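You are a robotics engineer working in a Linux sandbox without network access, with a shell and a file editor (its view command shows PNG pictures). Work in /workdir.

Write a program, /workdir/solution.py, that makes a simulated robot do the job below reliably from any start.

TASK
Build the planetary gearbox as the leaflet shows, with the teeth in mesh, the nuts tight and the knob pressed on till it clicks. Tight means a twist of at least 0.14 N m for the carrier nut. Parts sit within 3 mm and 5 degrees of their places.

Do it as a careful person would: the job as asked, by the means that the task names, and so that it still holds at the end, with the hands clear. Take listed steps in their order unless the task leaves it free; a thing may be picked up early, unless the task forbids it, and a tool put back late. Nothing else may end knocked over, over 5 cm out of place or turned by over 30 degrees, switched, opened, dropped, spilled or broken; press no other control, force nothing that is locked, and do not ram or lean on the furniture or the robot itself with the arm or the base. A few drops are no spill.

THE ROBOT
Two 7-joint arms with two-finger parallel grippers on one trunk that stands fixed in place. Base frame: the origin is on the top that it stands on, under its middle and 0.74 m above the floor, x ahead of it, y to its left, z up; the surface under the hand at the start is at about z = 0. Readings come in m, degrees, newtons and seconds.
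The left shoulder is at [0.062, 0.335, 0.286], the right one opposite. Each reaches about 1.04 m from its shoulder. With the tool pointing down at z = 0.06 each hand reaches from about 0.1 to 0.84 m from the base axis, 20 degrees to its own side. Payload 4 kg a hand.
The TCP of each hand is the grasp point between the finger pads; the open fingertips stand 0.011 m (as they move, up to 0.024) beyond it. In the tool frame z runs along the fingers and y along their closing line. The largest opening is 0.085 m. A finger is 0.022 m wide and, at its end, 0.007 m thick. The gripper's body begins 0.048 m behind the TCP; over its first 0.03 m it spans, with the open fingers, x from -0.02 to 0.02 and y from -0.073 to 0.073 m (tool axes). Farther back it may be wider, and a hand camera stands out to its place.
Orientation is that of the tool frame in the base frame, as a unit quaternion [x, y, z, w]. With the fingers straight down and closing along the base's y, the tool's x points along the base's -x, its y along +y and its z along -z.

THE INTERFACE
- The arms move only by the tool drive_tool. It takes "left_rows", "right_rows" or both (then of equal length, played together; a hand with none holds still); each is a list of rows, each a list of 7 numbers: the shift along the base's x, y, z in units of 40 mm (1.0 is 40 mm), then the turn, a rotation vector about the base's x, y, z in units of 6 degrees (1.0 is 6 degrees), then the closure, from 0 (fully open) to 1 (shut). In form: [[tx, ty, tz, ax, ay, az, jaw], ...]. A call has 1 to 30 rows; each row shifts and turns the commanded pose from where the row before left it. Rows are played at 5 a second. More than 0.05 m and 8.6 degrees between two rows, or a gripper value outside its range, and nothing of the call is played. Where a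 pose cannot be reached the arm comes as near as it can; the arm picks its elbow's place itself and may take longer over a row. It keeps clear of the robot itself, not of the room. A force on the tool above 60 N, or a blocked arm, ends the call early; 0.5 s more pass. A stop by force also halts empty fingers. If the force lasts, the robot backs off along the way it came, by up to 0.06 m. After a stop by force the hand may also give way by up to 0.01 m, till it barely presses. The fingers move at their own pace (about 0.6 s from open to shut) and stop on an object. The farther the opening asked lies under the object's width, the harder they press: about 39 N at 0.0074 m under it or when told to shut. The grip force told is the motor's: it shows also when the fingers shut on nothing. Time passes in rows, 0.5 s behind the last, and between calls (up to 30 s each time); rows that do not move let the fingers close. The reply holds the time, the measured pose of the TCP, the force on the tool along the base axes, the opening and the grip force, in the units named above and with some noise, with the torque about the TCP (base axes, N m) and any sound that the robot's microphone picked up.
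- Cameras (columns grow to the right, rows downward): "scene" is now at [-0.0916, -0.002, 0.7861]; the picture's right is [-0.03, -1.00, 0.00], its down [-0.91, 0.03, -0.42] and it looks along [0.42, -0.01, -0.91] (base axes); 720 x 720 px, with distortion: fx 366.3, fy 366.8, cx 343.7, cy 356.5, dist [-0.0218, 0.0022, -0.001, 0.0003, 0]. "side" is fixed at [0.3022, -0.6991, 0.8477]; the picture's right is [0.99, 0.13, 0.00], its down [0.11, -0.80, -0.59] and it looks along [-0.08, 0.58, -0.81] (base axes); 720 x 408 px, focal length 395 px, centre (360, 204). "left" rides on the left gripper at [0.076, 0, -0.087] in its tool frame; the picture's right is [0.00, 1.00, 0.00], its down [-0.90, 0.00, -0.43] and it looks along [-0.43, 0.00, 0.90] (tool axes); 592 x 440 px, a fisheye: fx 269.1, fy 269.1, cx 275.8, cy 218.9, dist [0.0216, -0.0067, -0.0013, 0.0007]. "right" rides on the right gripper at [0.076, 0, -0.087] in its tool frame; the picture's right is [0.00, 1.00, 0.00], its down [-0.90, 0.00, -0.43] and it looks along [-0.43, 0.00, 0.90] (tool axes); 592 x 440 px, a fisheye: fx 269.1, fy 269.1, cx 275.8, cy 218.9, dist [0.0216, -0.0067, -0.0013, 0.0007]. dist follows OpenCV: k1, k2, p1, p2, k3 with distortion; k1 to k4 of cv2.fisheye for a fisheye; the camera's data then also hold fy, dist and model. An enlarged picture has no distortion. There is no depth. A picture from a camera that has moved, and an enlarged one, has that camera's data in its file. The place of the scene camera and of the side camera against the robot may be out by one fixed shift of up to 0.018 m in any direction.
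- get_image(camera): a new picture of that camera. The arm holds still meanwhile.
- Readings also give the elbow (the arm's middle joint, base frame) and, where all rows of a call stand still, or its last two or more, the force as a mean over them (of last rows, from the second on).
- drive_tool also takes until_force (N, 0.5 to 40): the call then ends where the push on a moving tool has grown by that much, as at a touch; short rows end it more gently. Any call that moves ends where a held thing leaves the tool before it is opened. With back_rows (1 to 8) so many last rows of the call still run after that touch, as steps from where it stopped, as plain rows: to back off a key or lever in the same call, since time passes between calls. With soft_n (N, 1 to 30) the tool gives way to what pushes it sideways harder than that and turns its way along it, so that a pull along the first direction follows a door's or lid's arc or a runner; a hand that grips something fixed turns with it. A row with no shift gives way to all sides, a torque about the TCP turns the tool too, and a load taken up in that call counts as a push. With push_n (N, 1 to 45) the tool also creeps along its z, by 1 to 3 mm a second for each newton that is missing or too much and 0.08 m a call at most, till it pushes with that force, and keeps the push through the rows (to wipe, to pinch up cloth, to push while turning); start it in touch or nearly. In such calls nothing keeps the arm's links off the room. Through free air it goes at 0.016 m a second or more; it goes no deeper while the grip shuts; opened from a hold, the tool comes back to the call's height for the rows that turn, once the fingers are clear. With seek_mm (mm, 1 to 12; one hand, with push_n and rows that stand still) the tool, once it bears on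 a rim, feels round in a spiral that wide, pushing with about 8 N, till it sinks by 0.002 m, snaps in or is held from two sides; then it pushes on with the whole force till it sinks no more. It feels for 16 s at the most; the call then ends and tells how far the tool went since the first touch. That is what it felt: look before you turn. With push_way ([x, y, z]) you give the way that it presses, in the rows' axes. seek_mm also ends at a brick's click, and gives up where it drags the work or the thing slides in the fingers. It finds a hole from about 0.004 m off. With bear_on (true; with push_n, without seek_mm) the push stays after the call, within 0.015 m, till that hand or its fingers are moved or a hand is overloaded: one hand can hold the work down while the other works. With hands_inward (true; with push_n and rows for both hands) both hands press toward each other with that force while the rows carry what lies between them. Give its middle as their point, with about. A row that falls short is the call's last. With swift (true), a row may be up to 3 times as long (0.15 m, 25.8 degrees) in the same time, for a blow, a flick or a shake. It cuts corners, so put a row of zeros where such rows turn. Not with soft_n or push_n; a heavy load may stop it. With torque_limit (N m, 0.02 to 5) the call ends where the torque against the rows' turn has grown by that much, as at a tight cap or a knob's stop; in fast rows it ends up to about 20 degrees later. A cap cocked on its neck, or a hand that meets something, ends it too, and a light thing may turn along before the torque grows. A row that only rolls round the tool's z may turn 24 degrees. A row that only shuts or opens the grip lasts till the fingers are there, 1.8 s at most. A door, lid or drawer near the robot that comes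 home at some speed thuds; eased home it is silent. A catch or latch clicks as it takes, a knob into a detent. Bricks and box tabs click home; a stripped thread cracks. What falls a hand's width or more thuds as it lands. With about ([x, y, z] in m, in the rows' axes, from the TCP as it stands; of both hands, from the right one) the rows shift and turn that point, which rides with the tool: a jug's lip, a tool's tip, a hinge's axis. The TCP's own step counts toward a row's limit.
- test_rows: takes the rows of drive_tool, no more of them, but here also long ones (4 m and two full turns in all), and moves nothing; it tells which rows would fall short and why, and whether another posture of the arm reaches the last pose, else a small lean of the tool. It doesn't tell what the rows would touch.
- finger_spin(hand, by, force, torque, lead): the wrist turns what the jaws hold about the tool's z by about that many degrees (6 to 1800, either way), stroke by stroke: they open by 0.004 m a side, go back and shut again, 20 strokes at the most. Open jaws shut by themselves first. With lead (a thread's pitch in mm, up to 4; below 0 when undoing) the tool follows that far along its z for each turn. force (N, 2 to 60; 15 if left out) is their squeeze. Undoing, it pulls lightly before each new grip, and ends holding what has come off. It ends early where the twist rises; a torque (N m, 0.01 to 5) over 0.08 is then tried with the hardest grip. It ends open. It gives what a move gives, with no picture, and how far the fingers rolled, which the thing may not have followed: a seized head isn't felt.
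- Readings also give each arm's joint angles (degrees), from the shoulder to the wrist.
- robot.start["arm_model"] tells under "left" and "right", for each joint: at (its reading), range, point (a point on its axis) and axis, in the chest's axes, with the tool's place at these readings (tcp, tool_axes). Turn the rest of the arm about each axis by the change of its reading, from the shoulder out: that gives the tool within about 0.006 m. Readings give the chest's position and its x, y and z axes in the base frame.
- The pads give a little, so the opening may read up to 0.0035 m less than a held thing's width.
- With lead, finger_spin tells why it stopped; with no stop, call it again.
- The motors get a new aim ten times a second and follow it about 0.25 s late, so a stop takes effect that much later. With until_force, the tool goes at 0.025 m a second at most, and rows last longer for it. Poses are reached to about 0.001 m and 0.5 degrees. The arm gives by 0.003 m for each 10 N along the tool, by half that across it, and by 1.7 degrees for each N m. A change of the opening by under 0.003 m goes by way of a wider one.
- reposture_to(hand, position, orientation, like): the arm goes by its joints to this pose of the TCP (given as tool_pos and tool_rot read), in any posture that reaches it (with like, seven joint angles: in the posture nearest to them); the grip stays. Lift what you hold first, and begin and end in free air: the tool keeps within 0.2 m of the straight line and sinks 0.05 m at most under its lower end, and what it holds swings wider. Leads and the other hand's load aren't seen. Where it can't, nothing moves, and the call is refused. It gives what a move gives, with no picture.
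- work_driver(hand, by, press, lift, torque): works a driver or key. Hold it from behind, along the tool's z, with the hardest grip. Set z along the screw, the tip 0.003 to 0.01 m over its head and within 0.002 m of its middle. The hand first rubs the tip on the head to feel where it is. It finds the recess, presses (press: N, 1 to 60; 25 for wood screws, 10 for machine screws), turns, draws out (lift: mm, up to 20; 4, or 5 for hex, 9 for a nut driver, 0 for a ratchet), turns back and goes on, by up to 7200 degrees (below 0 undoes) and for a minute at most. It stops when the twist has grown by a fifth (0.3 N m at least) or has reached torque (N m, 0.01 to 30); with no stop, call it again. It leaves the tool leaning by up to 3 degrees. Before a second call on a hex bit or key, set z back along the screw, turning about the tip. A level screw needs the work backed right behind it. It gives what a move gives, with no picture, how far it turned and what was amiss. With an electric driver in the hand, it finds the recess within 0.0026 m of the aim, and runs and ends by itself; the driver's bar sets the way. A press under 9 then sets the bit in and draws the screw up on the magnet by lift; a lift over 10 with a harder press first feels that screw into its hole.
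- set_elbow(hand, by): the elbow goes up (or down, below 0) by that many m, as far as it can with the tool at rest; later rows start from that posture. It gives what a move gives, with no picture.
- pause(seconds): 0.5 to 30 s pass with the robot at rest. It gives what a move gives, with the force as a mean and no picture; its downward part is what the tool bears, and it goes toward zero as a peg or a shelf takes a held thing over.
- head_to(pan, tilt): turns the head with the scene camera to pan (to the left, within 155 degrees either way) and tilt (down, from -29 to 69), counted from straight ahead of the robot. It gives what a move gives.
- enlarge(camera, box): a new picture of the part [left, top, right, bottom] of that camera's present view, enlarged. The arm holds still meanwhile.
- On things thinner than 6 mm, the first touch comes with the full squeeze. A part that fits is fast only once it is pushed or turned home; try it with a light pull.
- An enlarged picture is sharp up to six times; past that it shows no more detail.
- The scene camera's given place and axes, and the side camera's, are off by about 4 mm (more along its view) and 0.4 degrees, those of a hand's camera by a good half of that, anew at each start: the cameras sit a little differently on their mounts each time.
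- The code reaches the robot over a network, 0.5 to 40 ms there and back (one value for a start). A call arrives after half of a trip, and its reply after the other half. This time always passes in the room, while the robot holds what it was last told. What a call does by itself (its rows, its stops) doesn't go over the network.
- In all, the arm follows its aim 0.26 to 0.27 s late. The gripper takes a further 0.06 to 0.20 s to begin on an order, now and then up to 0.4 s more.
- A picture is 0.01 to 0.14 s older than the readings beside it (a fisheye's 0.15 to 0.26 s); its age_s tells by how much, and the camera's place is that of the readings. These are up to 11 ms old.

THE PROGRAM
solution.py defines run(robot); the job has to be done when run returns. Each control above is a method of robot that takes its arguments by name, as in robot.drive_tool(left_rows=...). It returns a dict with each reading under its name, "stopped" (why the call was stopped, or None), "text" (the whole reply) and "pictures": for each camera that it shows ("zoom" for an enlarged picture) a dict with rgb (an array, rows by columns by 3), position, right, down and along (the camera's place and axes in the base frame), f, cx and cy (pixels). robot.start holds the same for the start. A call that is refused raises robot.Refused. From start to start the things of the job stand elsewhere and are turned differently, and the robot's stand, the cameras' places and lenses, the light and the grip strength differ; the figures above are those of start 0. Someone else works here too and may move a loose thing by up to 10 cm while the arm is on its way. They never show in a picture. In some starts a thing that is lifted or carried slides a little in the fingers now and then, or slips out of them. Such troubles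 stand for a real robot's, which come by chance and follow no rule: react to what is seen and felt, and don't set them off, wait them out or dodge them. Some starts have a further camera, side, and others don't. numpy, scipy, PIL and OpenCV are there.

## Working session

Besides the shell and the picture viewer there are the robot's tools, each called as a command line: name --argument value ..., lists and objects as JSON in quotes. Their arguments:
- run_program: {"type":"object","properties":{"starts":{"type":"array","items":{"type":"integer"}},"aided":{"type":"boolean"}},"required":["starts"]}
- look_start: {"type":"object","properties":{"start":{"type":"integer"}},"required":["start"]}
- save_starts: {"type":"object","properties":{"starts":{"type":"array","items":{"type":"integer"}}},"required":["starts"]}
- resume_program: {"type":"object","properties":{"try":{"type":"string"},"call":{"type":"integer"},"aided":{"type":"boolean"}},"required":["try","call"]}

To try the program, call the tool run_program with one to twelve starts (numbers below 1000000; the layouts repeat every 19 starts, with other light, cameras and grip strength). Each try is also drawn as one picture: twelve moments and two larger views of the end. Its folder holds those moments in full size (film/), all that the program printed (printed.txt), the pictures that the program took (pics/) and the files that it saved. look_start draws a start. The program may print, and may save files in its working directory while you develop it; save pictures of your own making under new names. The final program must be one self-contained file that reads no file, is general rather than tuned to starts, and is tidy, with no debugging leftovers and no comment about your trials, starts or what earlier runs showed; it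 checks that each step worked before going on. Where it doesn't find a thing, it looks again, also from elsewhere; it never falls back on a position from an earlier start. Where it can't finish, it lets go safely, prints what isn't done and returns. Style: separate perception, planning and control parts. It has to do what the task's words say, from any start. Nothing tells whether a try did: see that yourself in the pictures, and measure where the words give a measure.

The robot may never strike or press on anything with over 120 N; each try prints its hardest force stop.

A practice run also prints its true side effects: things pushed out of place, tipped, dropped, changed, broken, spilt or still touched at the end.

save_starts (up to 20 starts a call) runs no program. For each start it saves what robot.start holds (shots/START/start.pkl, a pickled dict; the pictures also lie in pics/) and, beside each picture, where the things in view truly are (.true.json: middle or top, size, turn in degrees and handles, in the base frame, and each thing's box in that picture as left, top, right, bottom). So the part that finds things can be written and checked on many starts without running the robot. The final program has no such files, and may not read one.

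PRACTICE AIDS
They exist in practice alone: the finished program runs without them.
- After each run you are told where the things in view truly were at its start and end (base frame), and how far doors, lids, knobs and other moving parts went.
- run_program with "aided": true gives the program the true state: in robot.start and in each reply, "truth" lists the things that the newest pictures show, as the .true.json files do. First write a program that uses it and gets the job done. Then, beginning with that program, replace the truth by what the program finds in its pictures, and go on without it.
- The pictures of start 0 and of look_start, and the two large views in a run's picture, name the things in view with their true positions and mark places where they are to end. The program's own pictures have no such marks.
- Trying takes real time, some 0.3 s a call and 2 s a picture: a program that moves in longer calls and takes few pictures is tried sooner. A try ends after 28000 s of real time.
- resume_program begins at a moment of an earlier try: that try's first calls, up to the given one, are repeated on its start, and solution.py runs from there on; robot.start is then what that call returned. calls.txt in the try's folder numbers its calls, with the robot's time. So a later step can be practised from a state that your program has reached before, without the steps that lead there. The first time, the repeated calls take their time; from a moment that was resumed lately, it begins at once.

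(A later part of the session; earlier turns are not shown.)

run_program --starts '[222,223,224,225,226,227,228,229,232,235]' --aided false

```text
start 222: the program ran to its end; ended at 1585 s after 626 calls; force stops 0; side effects: none; picture: runs/040_start222/film.png
truly, at the start (base frame, m): gearbox base middle [0.238, 0.075, 0.03], turned 101.0 degrees; ring gear middle [0.298, 0.302, 0.008], turned 89.0 degrees; ball bearing middle [0.269, -0.093, 0.016], turned -94.0 degrees; ball bearing middle [0.266, -0.137, 0.016], turned -94.0 degrees; ball bearing middle [0.264, -0.181, 0.016], turned -94.0 degrees; ball bearing middle [0.261, -0.225, 0.016], turned -94.0 degrees; ball bearing middle [0.258, -0.269, 0.016], turned -94.0 degrees; sun gear middle [0.275, 0.429, 0.024], turned 72.0 degrees; planet gear middle [0.123, 0.248, 0.011], turned 3.0 degrees; planet gear middle [0.17, 0.376, 0.011], turned -75.0 degrees; planet gear middle [0.423, 0.219, 0.011], turned -76.0 degrees; planet carrier middle [0.396, 0.012, 0.006], turned 2.0 degrees; carrier nut middle [0.412, -0.146, 0.007], turned -154.0 degrees; carrier nut middle [0.447, -0.28, 0.007], turned -21.0 degrees; carrier nut middle [0.051, -0.2, 0.007], turned 180.0 degrees; drive knob middle [0.329, -0.288, 0.009], turned 91.0 degrees
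truly, at the end (base frame, m): gearbox base middle [0.238, 0.076, 0.03], turned 101.0 degrees; ring gear middle [0.238, 0.075, 0.022], turned 26.0 degrees; ball bearing middle [0.237, 0.076, 0.019], turned -47.0 degrees; ball bearing middle [0.202, 0.069, 0.019], turned -144.0 degrees; ball bearing middle [0.237, 0.075, 0.047], turned -69.0 degrees; ball bearing middle [0.249, 0.109, 0.019], turned -131.0 degrees; ball bearing middle [0.261, 0.048, 0.019], turned -75.0 degrees; sun gear middle [0.237, 0.076, 0.039], turned 20.0 degrees; planet gear middle [0.249, 0.109, 0.026], turned 134.0 degrees; planet gear middle [0.26, 0.048, 0.026], turned 165.0 degrees; planet gear middle [0.202, 0.069, 0.026], turned -75.0 degrees; planet carrier middle [0.228, 0.073, 0.043], turned 101.0 degrees; carrier nut middle [0.261, 0.048, 0.053], turned -79.0 degrees; carrier nut middle [0.202, 0.069, 0.053], turned -31.0 degrees; carrier nut middle [0.25, 0.109, 0.053], turned 176.0 degrees; drive knob middle [0.237, 0.076, 0.061], turned 101.0 degrees
Trying again: the fingers met something beside the ring gear

start 223: the program ran to its end; ended at 1638 s after 646 calls; force stops 0; side effects: none; picture: runs/040_start223/film.png
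truly, at the start (base frame, m): gearbox base middle [0.225, -0.049, 0.03], turned 178.0 degrees; ring gear middle [0.115, 0.174, 0.008], turned -116.0 degrees; ball bearing middle [0.229, -0.203, 0.016], turned -87.0 degrees; ball bearing middle [0.231, -0.247, 0.016], turned -87.0 degrees; ball bearing middle [0.233, -0.291, 0.016], turned -87.0 degrees; ball bearing middle [0.235, -0.335, 0.016], turned -87.0 degrees; ball bearing middle [0.237, -0.379, 0.016], turned -87.0 degrees; sun gear middle [0.312, 0.21, 0.024], turned -78.0 degrees; planet gear middle [0.277, 0.141, 0.011], turned 165.0 degrees; planet gear middle [0.403, -0.103, 0.011], turned -10.0 degrees; planet gear middle [0.398, 0.102, 0.011], turned 20.0 degrees; planet carrier middle [0.397, -0.186, 0.006], turned -171.0 degrees; carrier nut middle [0.355, -0.336, 0.007], turned -2.0 degrees; carrier nut middle [0.167, -0.335, 0.007], turned -20.0 degrees; carrier nut middle [0.357, -0.466, 0.007], turned -146.0 degrees; drive knob middle [0.359, -0.278, 0.009], turned -137.0 degrees
truly, at the end (base frame, m): gearbox base middle [0.225, -0.05, 0.03], turned 178.0 degrees; ring gear middle [0.225, -0.049, 0.022], turned -138.0 degrees; ball bearing middle [0.195, -0.031, 0.019], turned -50.0 degrees; ball bearing middle [0.257, -0.033, 0.019], turned -155.0 degrees; ball bearing middle [0.223, -0.086, 0.019], turned -113.0 degrees; ball bearing middle [0.225, -0.05, 0.019], turned -110.0 degrees; ball bearing middle [0.225, -0.049, 0.047], turned 5.0 degrees; sun gear middle [0.226, -0.049, 0.039], turned -57.0 degrees; planet gear middle [0.223, -0.086, 0.026], turned -180.0 degrees; planet gear middle [0.194, -0.032, 0.026], turned 76.0 degrees; planet gear middle [0.257, -0.034, 0.026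], turned 2.0 degrees; planet carrier middle [0.224, -0.059, 0.043], turned 178.0 degrees; carrier nut middle [0.257, -0.033, 0.053], turned -13.0 degrees; carrier nut middle [0.195, -0.031, 0.053], turned -78.0 degrees; carrier nut middle [0.224, -0.086, 0.053], turned -47.0 degrees; drive knob middle [0.226, -0.049, 0.061], turned -124.0 degrees
Trying again: the fingers did not close on the sun gear
Trying again: the bearing needs another grasp

start 224: the program ran to its end; ended at 1383 s after 538 calls; force stops 0; side effects: none; picture: runs/040_start224/film.png
truly, at the start (base frame, m): gearbox base middle [0.297, 0.216, 0.03], turned -88.0 degrees; ring gear middle [0.237, 0.396, 0.008], turned 174.0 degrees; ball bearing middle [0.311, 0.074, 0.016], turned -75.0 degrees; ball bearing middle [0.322, 0.032, 0.016], turned -75.0 degrees; ball bearing middle [0.334, -0.011, 0.016], turned -75.0 degrees; ball bearing middle [0.345, -0.053, 0.016], turned -75.0 degrees; ball bearing middle [0.356, -0.096, 0.016], turned -75.0 degrees; sun gear middle [0.451, 0.326, 0.024], turned -98.0 degrees; planet gear middle [0.322, 0.522, 0.011], turned 42.0 degrees; planet gear middle [0.496, 0.529, 0.011], turned -126.0 degrees; planet gear middle [0.435, 0.254, 0.011], turned 41.0 degrees; planet carrier middle [0.159, 0.023, 0.006], turned -29.0 degrees; carrier nut middle [0.442, -0.178, 0.007], turned 16.0 degrees; carrier nut middle [0.39, -0.183, 0.007], turned 106.0 degrees; carrier nut middle [0.31, -0.174, 0.007], turned -17.0 degrees; drive knob middle [0.447, 0.067, 0.009], turned -176.0 degrees
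truly, at the end (base frame, m): gearbox base middle [0.297, 0.22, 0.03], turned -90.0 degrees; ring gear middle [0.297, 0.22, 0.022], turned -173.0 degrees; ball bearing middle [0.297, 0.22, 0.019], turned -63.0 degrees; ball bearing middle [0.333, 0.219, 0.019], turned -142.0 degrees; ball bearing middle [0.279, 0.251, 0.019], turned -36.0 degrees; ball bearing middle [0.279, 0.189, 0.019], turned -60.0 degrees; ball bearing middle [0.297, 0.22, 0.047], turned -75.0 degrees; sun gear middle [0.297, 0.22, 0.039], turned -115.0 degrees; planet gear middle [0.279, 0.189, 0.026], turned 71.0 degrees; planet gear middle [0.332, 0.219, 0.026], turned -174.0 degrees; planet gear middle [0.279, 0.251, 0.026], turned 99.0 degrees; planet carrier middle [0.306, 0.22, 0.043], turned -91.0 degrees; carrier nut middle [0.278, 0.189, 0.053], turned -77.0 degrees; carrier nut middle [0.279, 0.251, 0.053], turned 80.0 degrees; carrier nut middle [0.333, 0.22, 0.053], turned 24.0 degrees; drive knob middle [0.297, 0.22, 0.061], turned -147.0 degrees

start 225: the program ran to its end; ended at 1741 s after 603 calls; force stops 0; side effects: none; picture: runs/040_start225/film.png
truly, at the start (base frame, m): gearbox base middle [0.179, -0.004, 0.03], turned -86.0 degrees; ring gear middle [0.052, 0.163, 0.008], turned 179.0 degrees; ball bearing middle [0.195, -0.142, 0.016], turned -90.0 degrees; ball bearing middle [0.195, -0.186, 0.016], turned -90.0 degrees; ball bearing middle [0.196, -0.23, 0.016], turned -90.0 degrees; ball bearing middle [0.196, -0.274, 0.016], turned -90.0 degrees; ball bearing middle [0.196, -0.318, 0.016], turned -90.0 degrees; sun gear middle [0.206, 0.154, 0.024], turned 75.0 degrees; planet gear middle [0.195, 0.28, 0.011], turned -169.0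 degrees; planet gear middle [0.274, 0.225, 0.011], turned -167.0 degrees; planet gear middle [0.266, 0.308, 0.011], turned -118.0 degrees; planet carrier middle [0.326, -0.091, 0.006], turned -98.0 degrees; carrier nut middle [0.276, -0.283, 0.007], turned -46.0 degrees; carrier nut middle [0.274, -0.163, 0.007], turned -63.0 degrees; carrier nut middle [0.181, -0.396, 0.007], turned 18.0 degrees; drive knob middle [0.12, -0.174, 0.009], turned 26.0 degrees
truly, at the end (base frame, m): gearbox base middle [0.178, -0.001, 0.03], turned -86.0 degrees; ring gear middle [0.178, -0.001, 0.022], turned 135.0 degrees; ball bearing middle [0.159, 0.029, 0.019], turned -64.0 degrees; ball bearing middle [0.178, -0.001, 0.019], turned -54.0 degrees; ball bearing middle [0.214, 0.002, 0.019], turned -19.0 degrees; ball bearing middle [0.163, -0.033, 0.019], turned -172.0 degrees; ball bearing middle [0.178, -0.002, 0.047], turned -106.0 degrees; sun gear middle [0.178, -0.002, 0.039], turned 73.0 degrees; planet gear middle [0.163, -0.034, 0.026], turned -135.0 degrees; planet gear middle [0.159, 0.029, 0.026], turned -118.0 degrees; planet gear middle [0.214, 0.002, 0.026], turned 168.0 degrees; planet carrier middle [0.188, -0.001, 0.043], turned -86.0 degrees; carrier nut middle [0.214, 0.001, 0.053], turned 8.0 degrees; carrier nut middle [0.158, 0.029, 0.053], turned -100.0 degrees; carrier nut middle [0.162, -0.033, 0.053], turned 91.0 degrees; drive knob middle [0.178, -0.002, 0.061], turned 15.0 degrees
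Trying again: the left arm has no free way

start 226: the program ran to its end; ended at 1677 s after 603 calls; force stops 0; side effects: none; picture: runs/040_start226/film.png
truly, at the start (base frame, m): gearbox base middle [0.254, -0.009, 0.03], turned 84.0 degrees; ring gear middle [0.237, 0.19, 0.008], turned -152.0 degrees; ball bearing middle [0.325, -0.177, 0.016], turned -102.0 degrees; ball bearing middle [0.315, -0.22, 0.016], turned -102.0 degrees; ball bearing middle [0.306, -0.263, 0.016], turned -102.0 degrees; ball bearing middle [0.297, -0.306, 0.016], turned -102.0 degrees; ball bearing middle [0.288, -0.349, 0.016], turned -102.0 degrees; sun gear middle [0.405, 0.079, 0.024], turned -79.0 degrees; planet gear middle [0.367, 0.27, 0.011], turned -10.0 degrees; planet gear middle [0.179, 0.36, 0.011], turned -157.0 degrees; planet gear middle [0.482, 0.091, 0.011], turned -130.0 degrees; planet carrier middle [0.414, -0.023, 0.006], turned -163.0 degrees; carrier nut middle [0.595, -0.223, 0.007], turned -69.0 degrees; carrier nut middle [0.512, -0.314, 0.007], turned -147.0 degrees; carrier nut middle [0.441, -0.261, 0.007], turned -119.0 degrees; drive knob middle [0.165, -0.285, 0.009], turned -177.0 degrees
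truly, at the end (base frame, m): gearbox base middle [0.256, -0.011, 0.03], turned 84.0 degrees; ring gear middle [0.256, -0.011, 0.022], turned 150.0 degrees; ball bearing middle [0.256, -0.011, 0.019], turned -54.0 degrees; ball bearing middle [0.22, -0.007, 0.019], turned -136.0 degrees; ball bearing middle [0.277, 0.018, 0.019], turned -151.0 degrees; ball bearing middle [0.27, -0.044, 0.019], turned -92.0 degrees; ball bearing middle [0.255, -0.011, 0.047], turned -97.0 degrees; sun gear middle [0.256, -0.011, 0.039], turned -86.0 degrees; planet gear middle [0.27, -0.044, 0.026], turned -62.0 degrees; planet gear middle [0.277, 0.018, 0.026], turned -61.0 degrees; planet gear middle [0.22, -0.007, 0.026], turned -122.0 degrees; planet carrier middle [0.259, -0.019, 0.043], turned -157.0 degrees; carrier nut middle [0.277, 0.018, 0.053], turned 62.0 degrees; carrier nut middle [0.22, -0.007, 0.053], turned -176.0 degrees; carrier nut middle [0.27, -0.044, 0.053], turned -49.0 degrees; drive knob middle [0.256, -0.011, 0.061], turned 91.0 degrees

start 227: the program ran to its end; ended at 1536 s after 590 calls; force stops 0; side effects: none; picture: runs/040_start227/film.png
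truly, at the start (base frame, m): gearbox base middle [0.269, -0.042, 0.03], turned -88.0 degrees; ring gear middle [0.227, 0.172, 0.008], turned -88.0 degrees; ball bearing middle [0.158, -0.204, 0.016], turned -60.0 degrees; ball bearing middle [0.18, -0.242, 0.016], turned -60.0 degrees; ball bearing middle [0.202, -0.28, 0.016], turned -60.0 degrees; ball bearing middle [0.223, -0.318, 0.016], turned -60.0 degrees; ball bearing middle [0.245, -0.356, 0.016], turned -60.0 degrees; sun gear middle [0.379, 0.25, 0.024], turned -15.0 degrees; planet gear middle [0.348, 0.172, 0.011], turned 166.0 degrees; planet gear middle [0.18, 0.332, 0.011], turned -70.0 degrees; planet gear middle [0.415, 0.029, 0.011], turned 2.0 degrees; planet carrier middle [0.403, -0.187, 0.006], turned 6.0 degrees; carrier nut middle [0.134, -0.14, 0.007], turned 46.0 degrees; carrier nut middle [0.332, -0.261, 0.007], turned -55.0 degrees; carrier nut middle [0.464, -0.31, 0.007], turned 51.0 degrees; drive knob middle [0.374, -0.347, 0.009], turned 159.0 degrees
truly, at the end (base frame, m): gearbox base middle [0.269, -0.041, 0.03], turned -88.0 degrees; ring gear middle [0.268, -0.041, 0.022], turned -122.0 degrees; ball bearing middle [0.25, -0.01, 0.019], turned -59.0 degrees; ball bearing middle [0.252, -0.073, 0.019], turned -107.0 degrees; ball bearing middle [0.269, -0.042, 0.047], turned -28.0 degrees; ball bearing middle [0.304, -0.04, 0.019], turned 15.0 degrees; ball bearing middle [0.269, -0.042, 0.019], turned -32.0 degrees; sun gear middle [0.269, -0.042, 0.039], turned -46.0 degrees; planet gear middle [0.304, -0.04, 0.026], turned -174.0 degrees; planet gear middle [0.252, -0.073, 0.026], turned -88.0 degrees; planet gear middle [0.25, -0.01, 0.026], turned -25.0 degrees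; planet carrier middle [0.264, -0.034, 0.043], turned 32.0 degrees; carrier nut middle [0.25, -0.011, 0.053], turned 37.0 degrees; carrier nut middle [0.305, -0.04, 0.053], turned -11.0 degrees; carrier nut middle [0.252, -0.073, 0.053], turned -95.0 degrees; drive knob middle [0.269, -0.042, 0.061], turned -139.0 degrees
Trying again: the planet gear slipped out of the fingers
Trying again: the bearing needs another grasp

start 228: the program ran to its end; ended at 1485 s after 559 calls; force stops 0; side effects: none; picture: runs/040_start228/film.png
truly, at the start (base frame, m): gearbox base middle [0.264, -0.051, 0.03], turned -91.0 degrees; ring gear middle [0.19, 0.18, 0.008], turned -95.0 degrees; ball bearing middle [0.225, -0.173, 0.016], turned -81.0 degrees; ball bearing middle [0.232, -0.216, 0.016], turned -81.0 degrees; ball bearing middle [0.239, -0.26, 0.016], turned -81.0 degrees; ball bearing middle [0.247, -0.303, 0.016], turned -81.0 degrees; ball bearing middle [0.254, -0.346, 0.016], turned -81.0 degrees; sun gear middle [0.359, -0.224, 0.024], turned -119.0 degrees; planet gear middle [0.228, 0.344, 0.011], turned -177.0 degrees; planet gear middle [0.319, 0.274, 0.011], turned -137.0 degrees; planet gear middle [0.101, 0.023, 0.011], turned 125.0 degrees; planet carrier middle [0.493, -0.444, 0.006], turned 179.0 degrees; carrier nut middle [0.397, 0.037, 0.007], turned 179.0 degrees; carrier nut middle [0.406, -0.412, 0.007], turned -98.0 degrees; carrier nut middle [0.412, -0.145, 0.007], turned 40.0 degrees; drive knob middle [0.362, -0.352, 0.009], turned -5.0 degrees
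truly, at the end (base frame, m): gearbox base middle [0.265, -0.052, 0.03], turned -91.0 degrees; ring gear middle [0.264, -0.053, 0.022], turned -148.0 degrees; ball bearing middle [0.265, -0.053, 0.047], turned -68.0 degrees; ball bearing middle [0.246, -0.084, 0.019], turned -123.0 degrees; ball bearing middle [0.247, -0.021, 0.019], turned -72.0 degrees; ball bearing middle [0.3, -0.053, 0.019], turned -11.0 degrees; ball bearing middle [0.264, -0.053, 0.019], turned -49.0 degrees; sun gear middle [0.264, -0.053, 0.039], turned -102.0 degrees; planet gear middle [0.3, -0.053, 0.026], turned 84.0 degrees; planet gear middle [0.247, -0.021, 0.026], turned -94.0 degrees; planet gear middle [0.246, -0.084, 0.026], turned 176.0 degrees; planet carrier middle [0.274, -0.053, 0.043], turned -91.0 degrees; carrier nut middle [0.301, -0.053, 0.053], turned 114.0 degrees; carrier nut middle [0.246, -0.083, 0.053], turned -48.0 degrees; carrier nut middle [0.247, -0.021, 0.053], turned 111.0 degrees; drive knob middle [0.264, -0.053, 0.061], turned 54.0 degrees
Trying again: the planet gear needs another grasp

start 229: the program ran to its end; ended at 1708 s after 668 calls; force stops 0; side effects: none; picture: runs/040_start229/film.png
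truly, at the start (base frame, m): gearbox base middle [0.271, 0.168, 0.03], turned -91.0 degrees; ring gear middle [0.196, 0.365, 0.008], turned -177.0 degrees; ball bearing middle [0.236, 0.025, 0.016], turned -93.0 degrees; ball bearing middle [0.234, -0.019, 0.016], turned -93.0 degrees; ball bearing middle [0.232, -0.063, 0.016], turned -93.0 degrees; ball bearing middle [0.229, -0.107, 0.016], turned -93.0 degrees; ball bearing middle [0.227, -0.151, 0.016], turned -93.0 degrees; sun gear middle [0.41, 0.135, 0.024], turned -67.0 degrees; planet gear middle [0.199, 0.542, 0.011], turned -22.0 degrees; planet gear middle [0.419, 0.308, 0.011], turned 47.0 degrees; planet gear middle [0.409, 0.42, 0.011], turned 88.0 degrees; planet carrier middle [0.397, 0.025, 0.006], turned -176.0 degrees; carrier nut middle [0.097, 0.131, 0.007], turned -4.0 degrees; carrier nut middle [0.295, -0.101, 0.007], turned 153.0 degrees; carrier nut middle [0.26, -0.285, 0.007], turned -13.0 degrees; drive knob middle [0.089, 0.059, 0.009], turned 72.0 degrees
truly, at the end (base frame, m): gearbox base middle [0.27, 0.17, 0.03], turned -93.0 degrees; ring gear middle [0.269, 0.17, 0.022], turned 136.0 degrees; ball bearing middle [0.306, 0.169, 0.019], turned -158.0 degrees; ball bearing middle [0.27, 0.17, 0.019], turned -92.0 degrees; ball bearing middle [0.253, 0.202, 0.019], turned -40.0 degrees; ball bearing middle [0.25, 0.14, 0.019], turned -83.0 degrees; ball bearing middle [0.27, 0.17, 0.047], turned -81.0 degrees; sun gear middle [0.27, 0.17, 0.039], turned -58.0 degrees; planet gear middle [0.25, 0.14, 0.026], turned 157.0 degrees; planet gear middle [0.253, 0.202, 0.026], turned 69.0 degrees; planet gear middle [0.306, 0.169, 0.026], turned 69.0 degrees; planet carrier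 middle [0.265, 0.162, 0.043], turned 147.0 degrees; carrier nut middle [0.251, 0.14, 0.053], turned -59.0 degrees; carrier nut middle [0.306, 0.168, 0.053], turned -170.0 degrees; carrier nut middle [0.253, 0.202, 0.053], turned -29.0 degrees; drive knob middle [0.27, 0.17, 0.061], turned -32.0 degrees
Trying again: the knob slipped out of the fingers

start 232: the program ran to its end; ended at 1763 s after 683 calls; force stops 0; side effects: none; picture: runs/040_start232/film.png
truly, at the start (base frame, m): gearbox base middle [0.292, -0.102, 0.03], turned -92.0 degrees; ring gear middle [0.205, 0.093, 0.008], turned -145.0 degrees; ball bearing middle [0.285, -0.227, 0.016], turned -90.0 degrees; ball bearing middle [0.285, -0.271, 0.016], turned -90.0 degrees; ball bearing middle [0.285, -0.315, 0.016], turned -90.0 degrees; ball bearing middle [0.285, -0.359, 0.016], turned -90.0 degrees; ball bearing middle [0.285, -0.403, 0.016], turned -90.0 degrees; sun gear middle [0.376, 0.151, 0.024], turned -140.0 degrees; planet gear middle [0.444, 0.257, 0.011], turned 18.0 degrees; planet gear middle [0.181, 0.313, 0.011], turned -53.0 degrees; planet gear middle [0.439, 0.013, 0.011], turned -174.0 degrees; planet carrier middle [0.434, -0.259, 0.006], turned -159.0 degrees; carrier nut middle [0.316, -0.485, 0.007], turned 110.0 degrees; carrier nut middle [0.133, -0.316, 0.007], turned -178.0 degrees; carrier nut middle [0.268, -0.477, 0.007], turned -72.0 degrees; drive knob middle [0.494, -0.417, 0.009], turned -152.0 degrees
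truly, at the end (base frame, m): gearbox base middle [0.293, -0.102, 0.03], turned -93.0 degrees; ring gear middle [0.292, -0.102, 0.022], turned 167.0 degrees; ball bearing middle [0.276, -0.07, 0.019], turned -78.0 degrees; ball bearing middle [0.328, -0.104, 0.019], turned -20.0 degrees; ball bearing middle [0.292, -0.102, 0.019], turned -66.0 degrees; ball bearing middle [0.292, -0.102, 0.047], turned -22.0 degrees; ball bearing middle [0.273, -0.132, 0.019], turned -31.0 degrees; sun gear middle [0.292, -0.102, 0.039], turned -121.0 degrees; planet gear middle [0.276, -0.07, 0.026], turned 71.0 degrees; planet gear middle [0.272, -0.132, 0.026], turned -111.0 degrees; planet gear middle [0.328, -0.104, 0.026], turned 132.0 degrees; planet carrier middle [0.288, -0.109, 0.043], turned 147.0 degrees; carrier nut middle [0.329, -0.104, 0.053], turned 115.0 degrees; carrier nut middle [0.273, -0.132, 0.053], turned 6.0 degrees; carrier nut middle [0.276, -0.07, 0.053], turned 62.0 degrees; drive knob middle [0.292, -0.102, 0.061], turned -95.0 degrees
Trying again: the fingers did not close on the ring gear
Trying again: the bearing needs another grasp
Trying again: the bearing needs another grasp
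Trying again: the planet gear slipped out of the fingers

start 235: the program ran to its end; ended at 1617 s after 658 calls; force stops 0; side effects: none; picture: runs/040_start235/film.png
truly, at the start (base frame, m): gearbox base middle [0.282, 0.208, 0.03], turned -91.0 degrees; ring gear middle [0.228, 0.429, 0.008], turned -88.0 degrees; ball bearing middle [0.285, 0.045, 0.016], turned -94.0 degrees; ball bearing middle [0.283, 0.002, 0.016], turned -94.0 degrees; ball bearing middle [0.28, -0.042, 0.016], turned -94.0 degrees; ball bearing middle [0.277, -0.086, 0.016], turned -94.0 degrees; ball bearing middle [0.274, -0.13, 0.016], turned -94.0 degrees; sun gear middle [0.35, 0.408, 0.024], turned -65.0 degrees; planet gear middle [0.456, 0.396, 0.011], turned -13.0 degrees; planet gear middle [0.125, 0.558, 0.011], turned 95.0 degrees; planet gear middle [0.416, 0.157, 0.011], turned 44.0 degrees; planet carrier middle [0.448, 0.051, 0.006], turned -92.0 degrees; carrier nut middle [0.37, 0.088, 0.007], turned -24.0 degrees; carrier nut middle [0.22, 0.058, 0.007], turned -166.0 degrees; carrier nut middle [0.478, -0.101, 0.007], turned -175.0 degrees; drive knob middle [0.376, -0.055, 0.009], turned 156.0 degrees
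truly, at the end (base frame, m): gearbox base middle [0.282, 0.208, 0.03], turned -91.0 degrees; ring gear middle [0.282, 0.207, 0.022], turned -58.0 degrees; ball bearing middle [0.282, 0.208, 0.019], turned -79.0 degrees; ball bearing middle [0.317, 0.207, 0.019], turned -162.0 degrees; ball bearing middle [0.264, 0.239, 0.019], turned -13.0 degrees; ball bearing middle [0.282, 0.208, 0.047], turned 80.0 degrees; ball bearing middle [0.263, 0.177, 0.019], turned -158.0 degrees; sun gear middle [0.282, 0.208, 0.039], turned -68.0 degrees; planet gear middle [0.264, 0.239, 0.026], turned -9.0 degrees; planet gear middle [0.263, 0.177, 0.026], turned -97.0 degrees; planet gear middle [0.317, 0.207, 0.026], turned 50.0 degrees; planet carrier middle [0.291, 0.208, 0.043], turned -90.0 degrees; carrier nut middle [0.263, 0.177, 0.053], turned -145.0 degrees; carrier nut middle [0.264, 0.239, 0.053], turned -134.0 degrees; carrier nut middle [0.318, 0.207, 0.053], turned -151.0 degrees; drive knob middle [0.282, 0.208, 0.061], turned 141.0 degrees
Trying again: the bearing slipped out of the fingers
```

```bash
cd /workdir; md5sum solution.py runs/040_start*/solution.py | awk '{print $1}' | sort | uniq -c; cat runs/040_start*/printed.txt | sort | uniq -c; grep -nE "#.*(start|trial|run [0-9])" solution.py | head
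```

```text
     11 38044d4622aa44be3ad15e6f45a7007f
      4 Trying again: the bearing needs another grasp
      1 Trying again: the bearing slipped out of the fingers
      1 Trying again: the fingers did not close on the ring gear
      1 Trying again: the fingers did not close on the sun gear
      1 Trying again: the fingers met something beside the ring gear
      1 Trying again: the knob slipped out of the fingers
      1 Trying again: the left arm has no free way
      1 Trying again: the planet gear needs another grasp
      2 Trying again: the planet gear slipped out of the fingers
```

View /workdir/runs/040_start235/film.png

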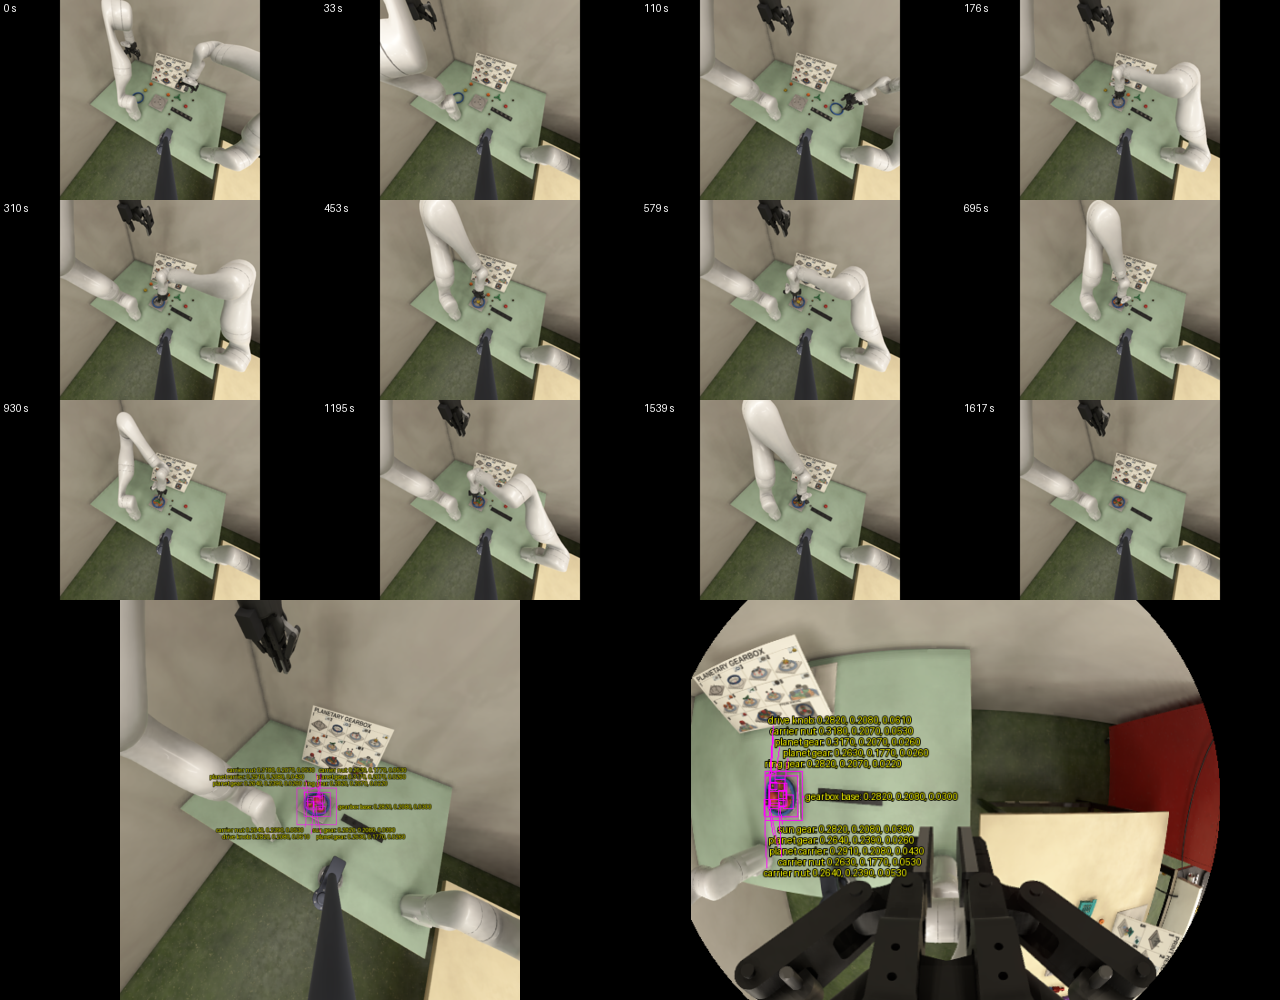

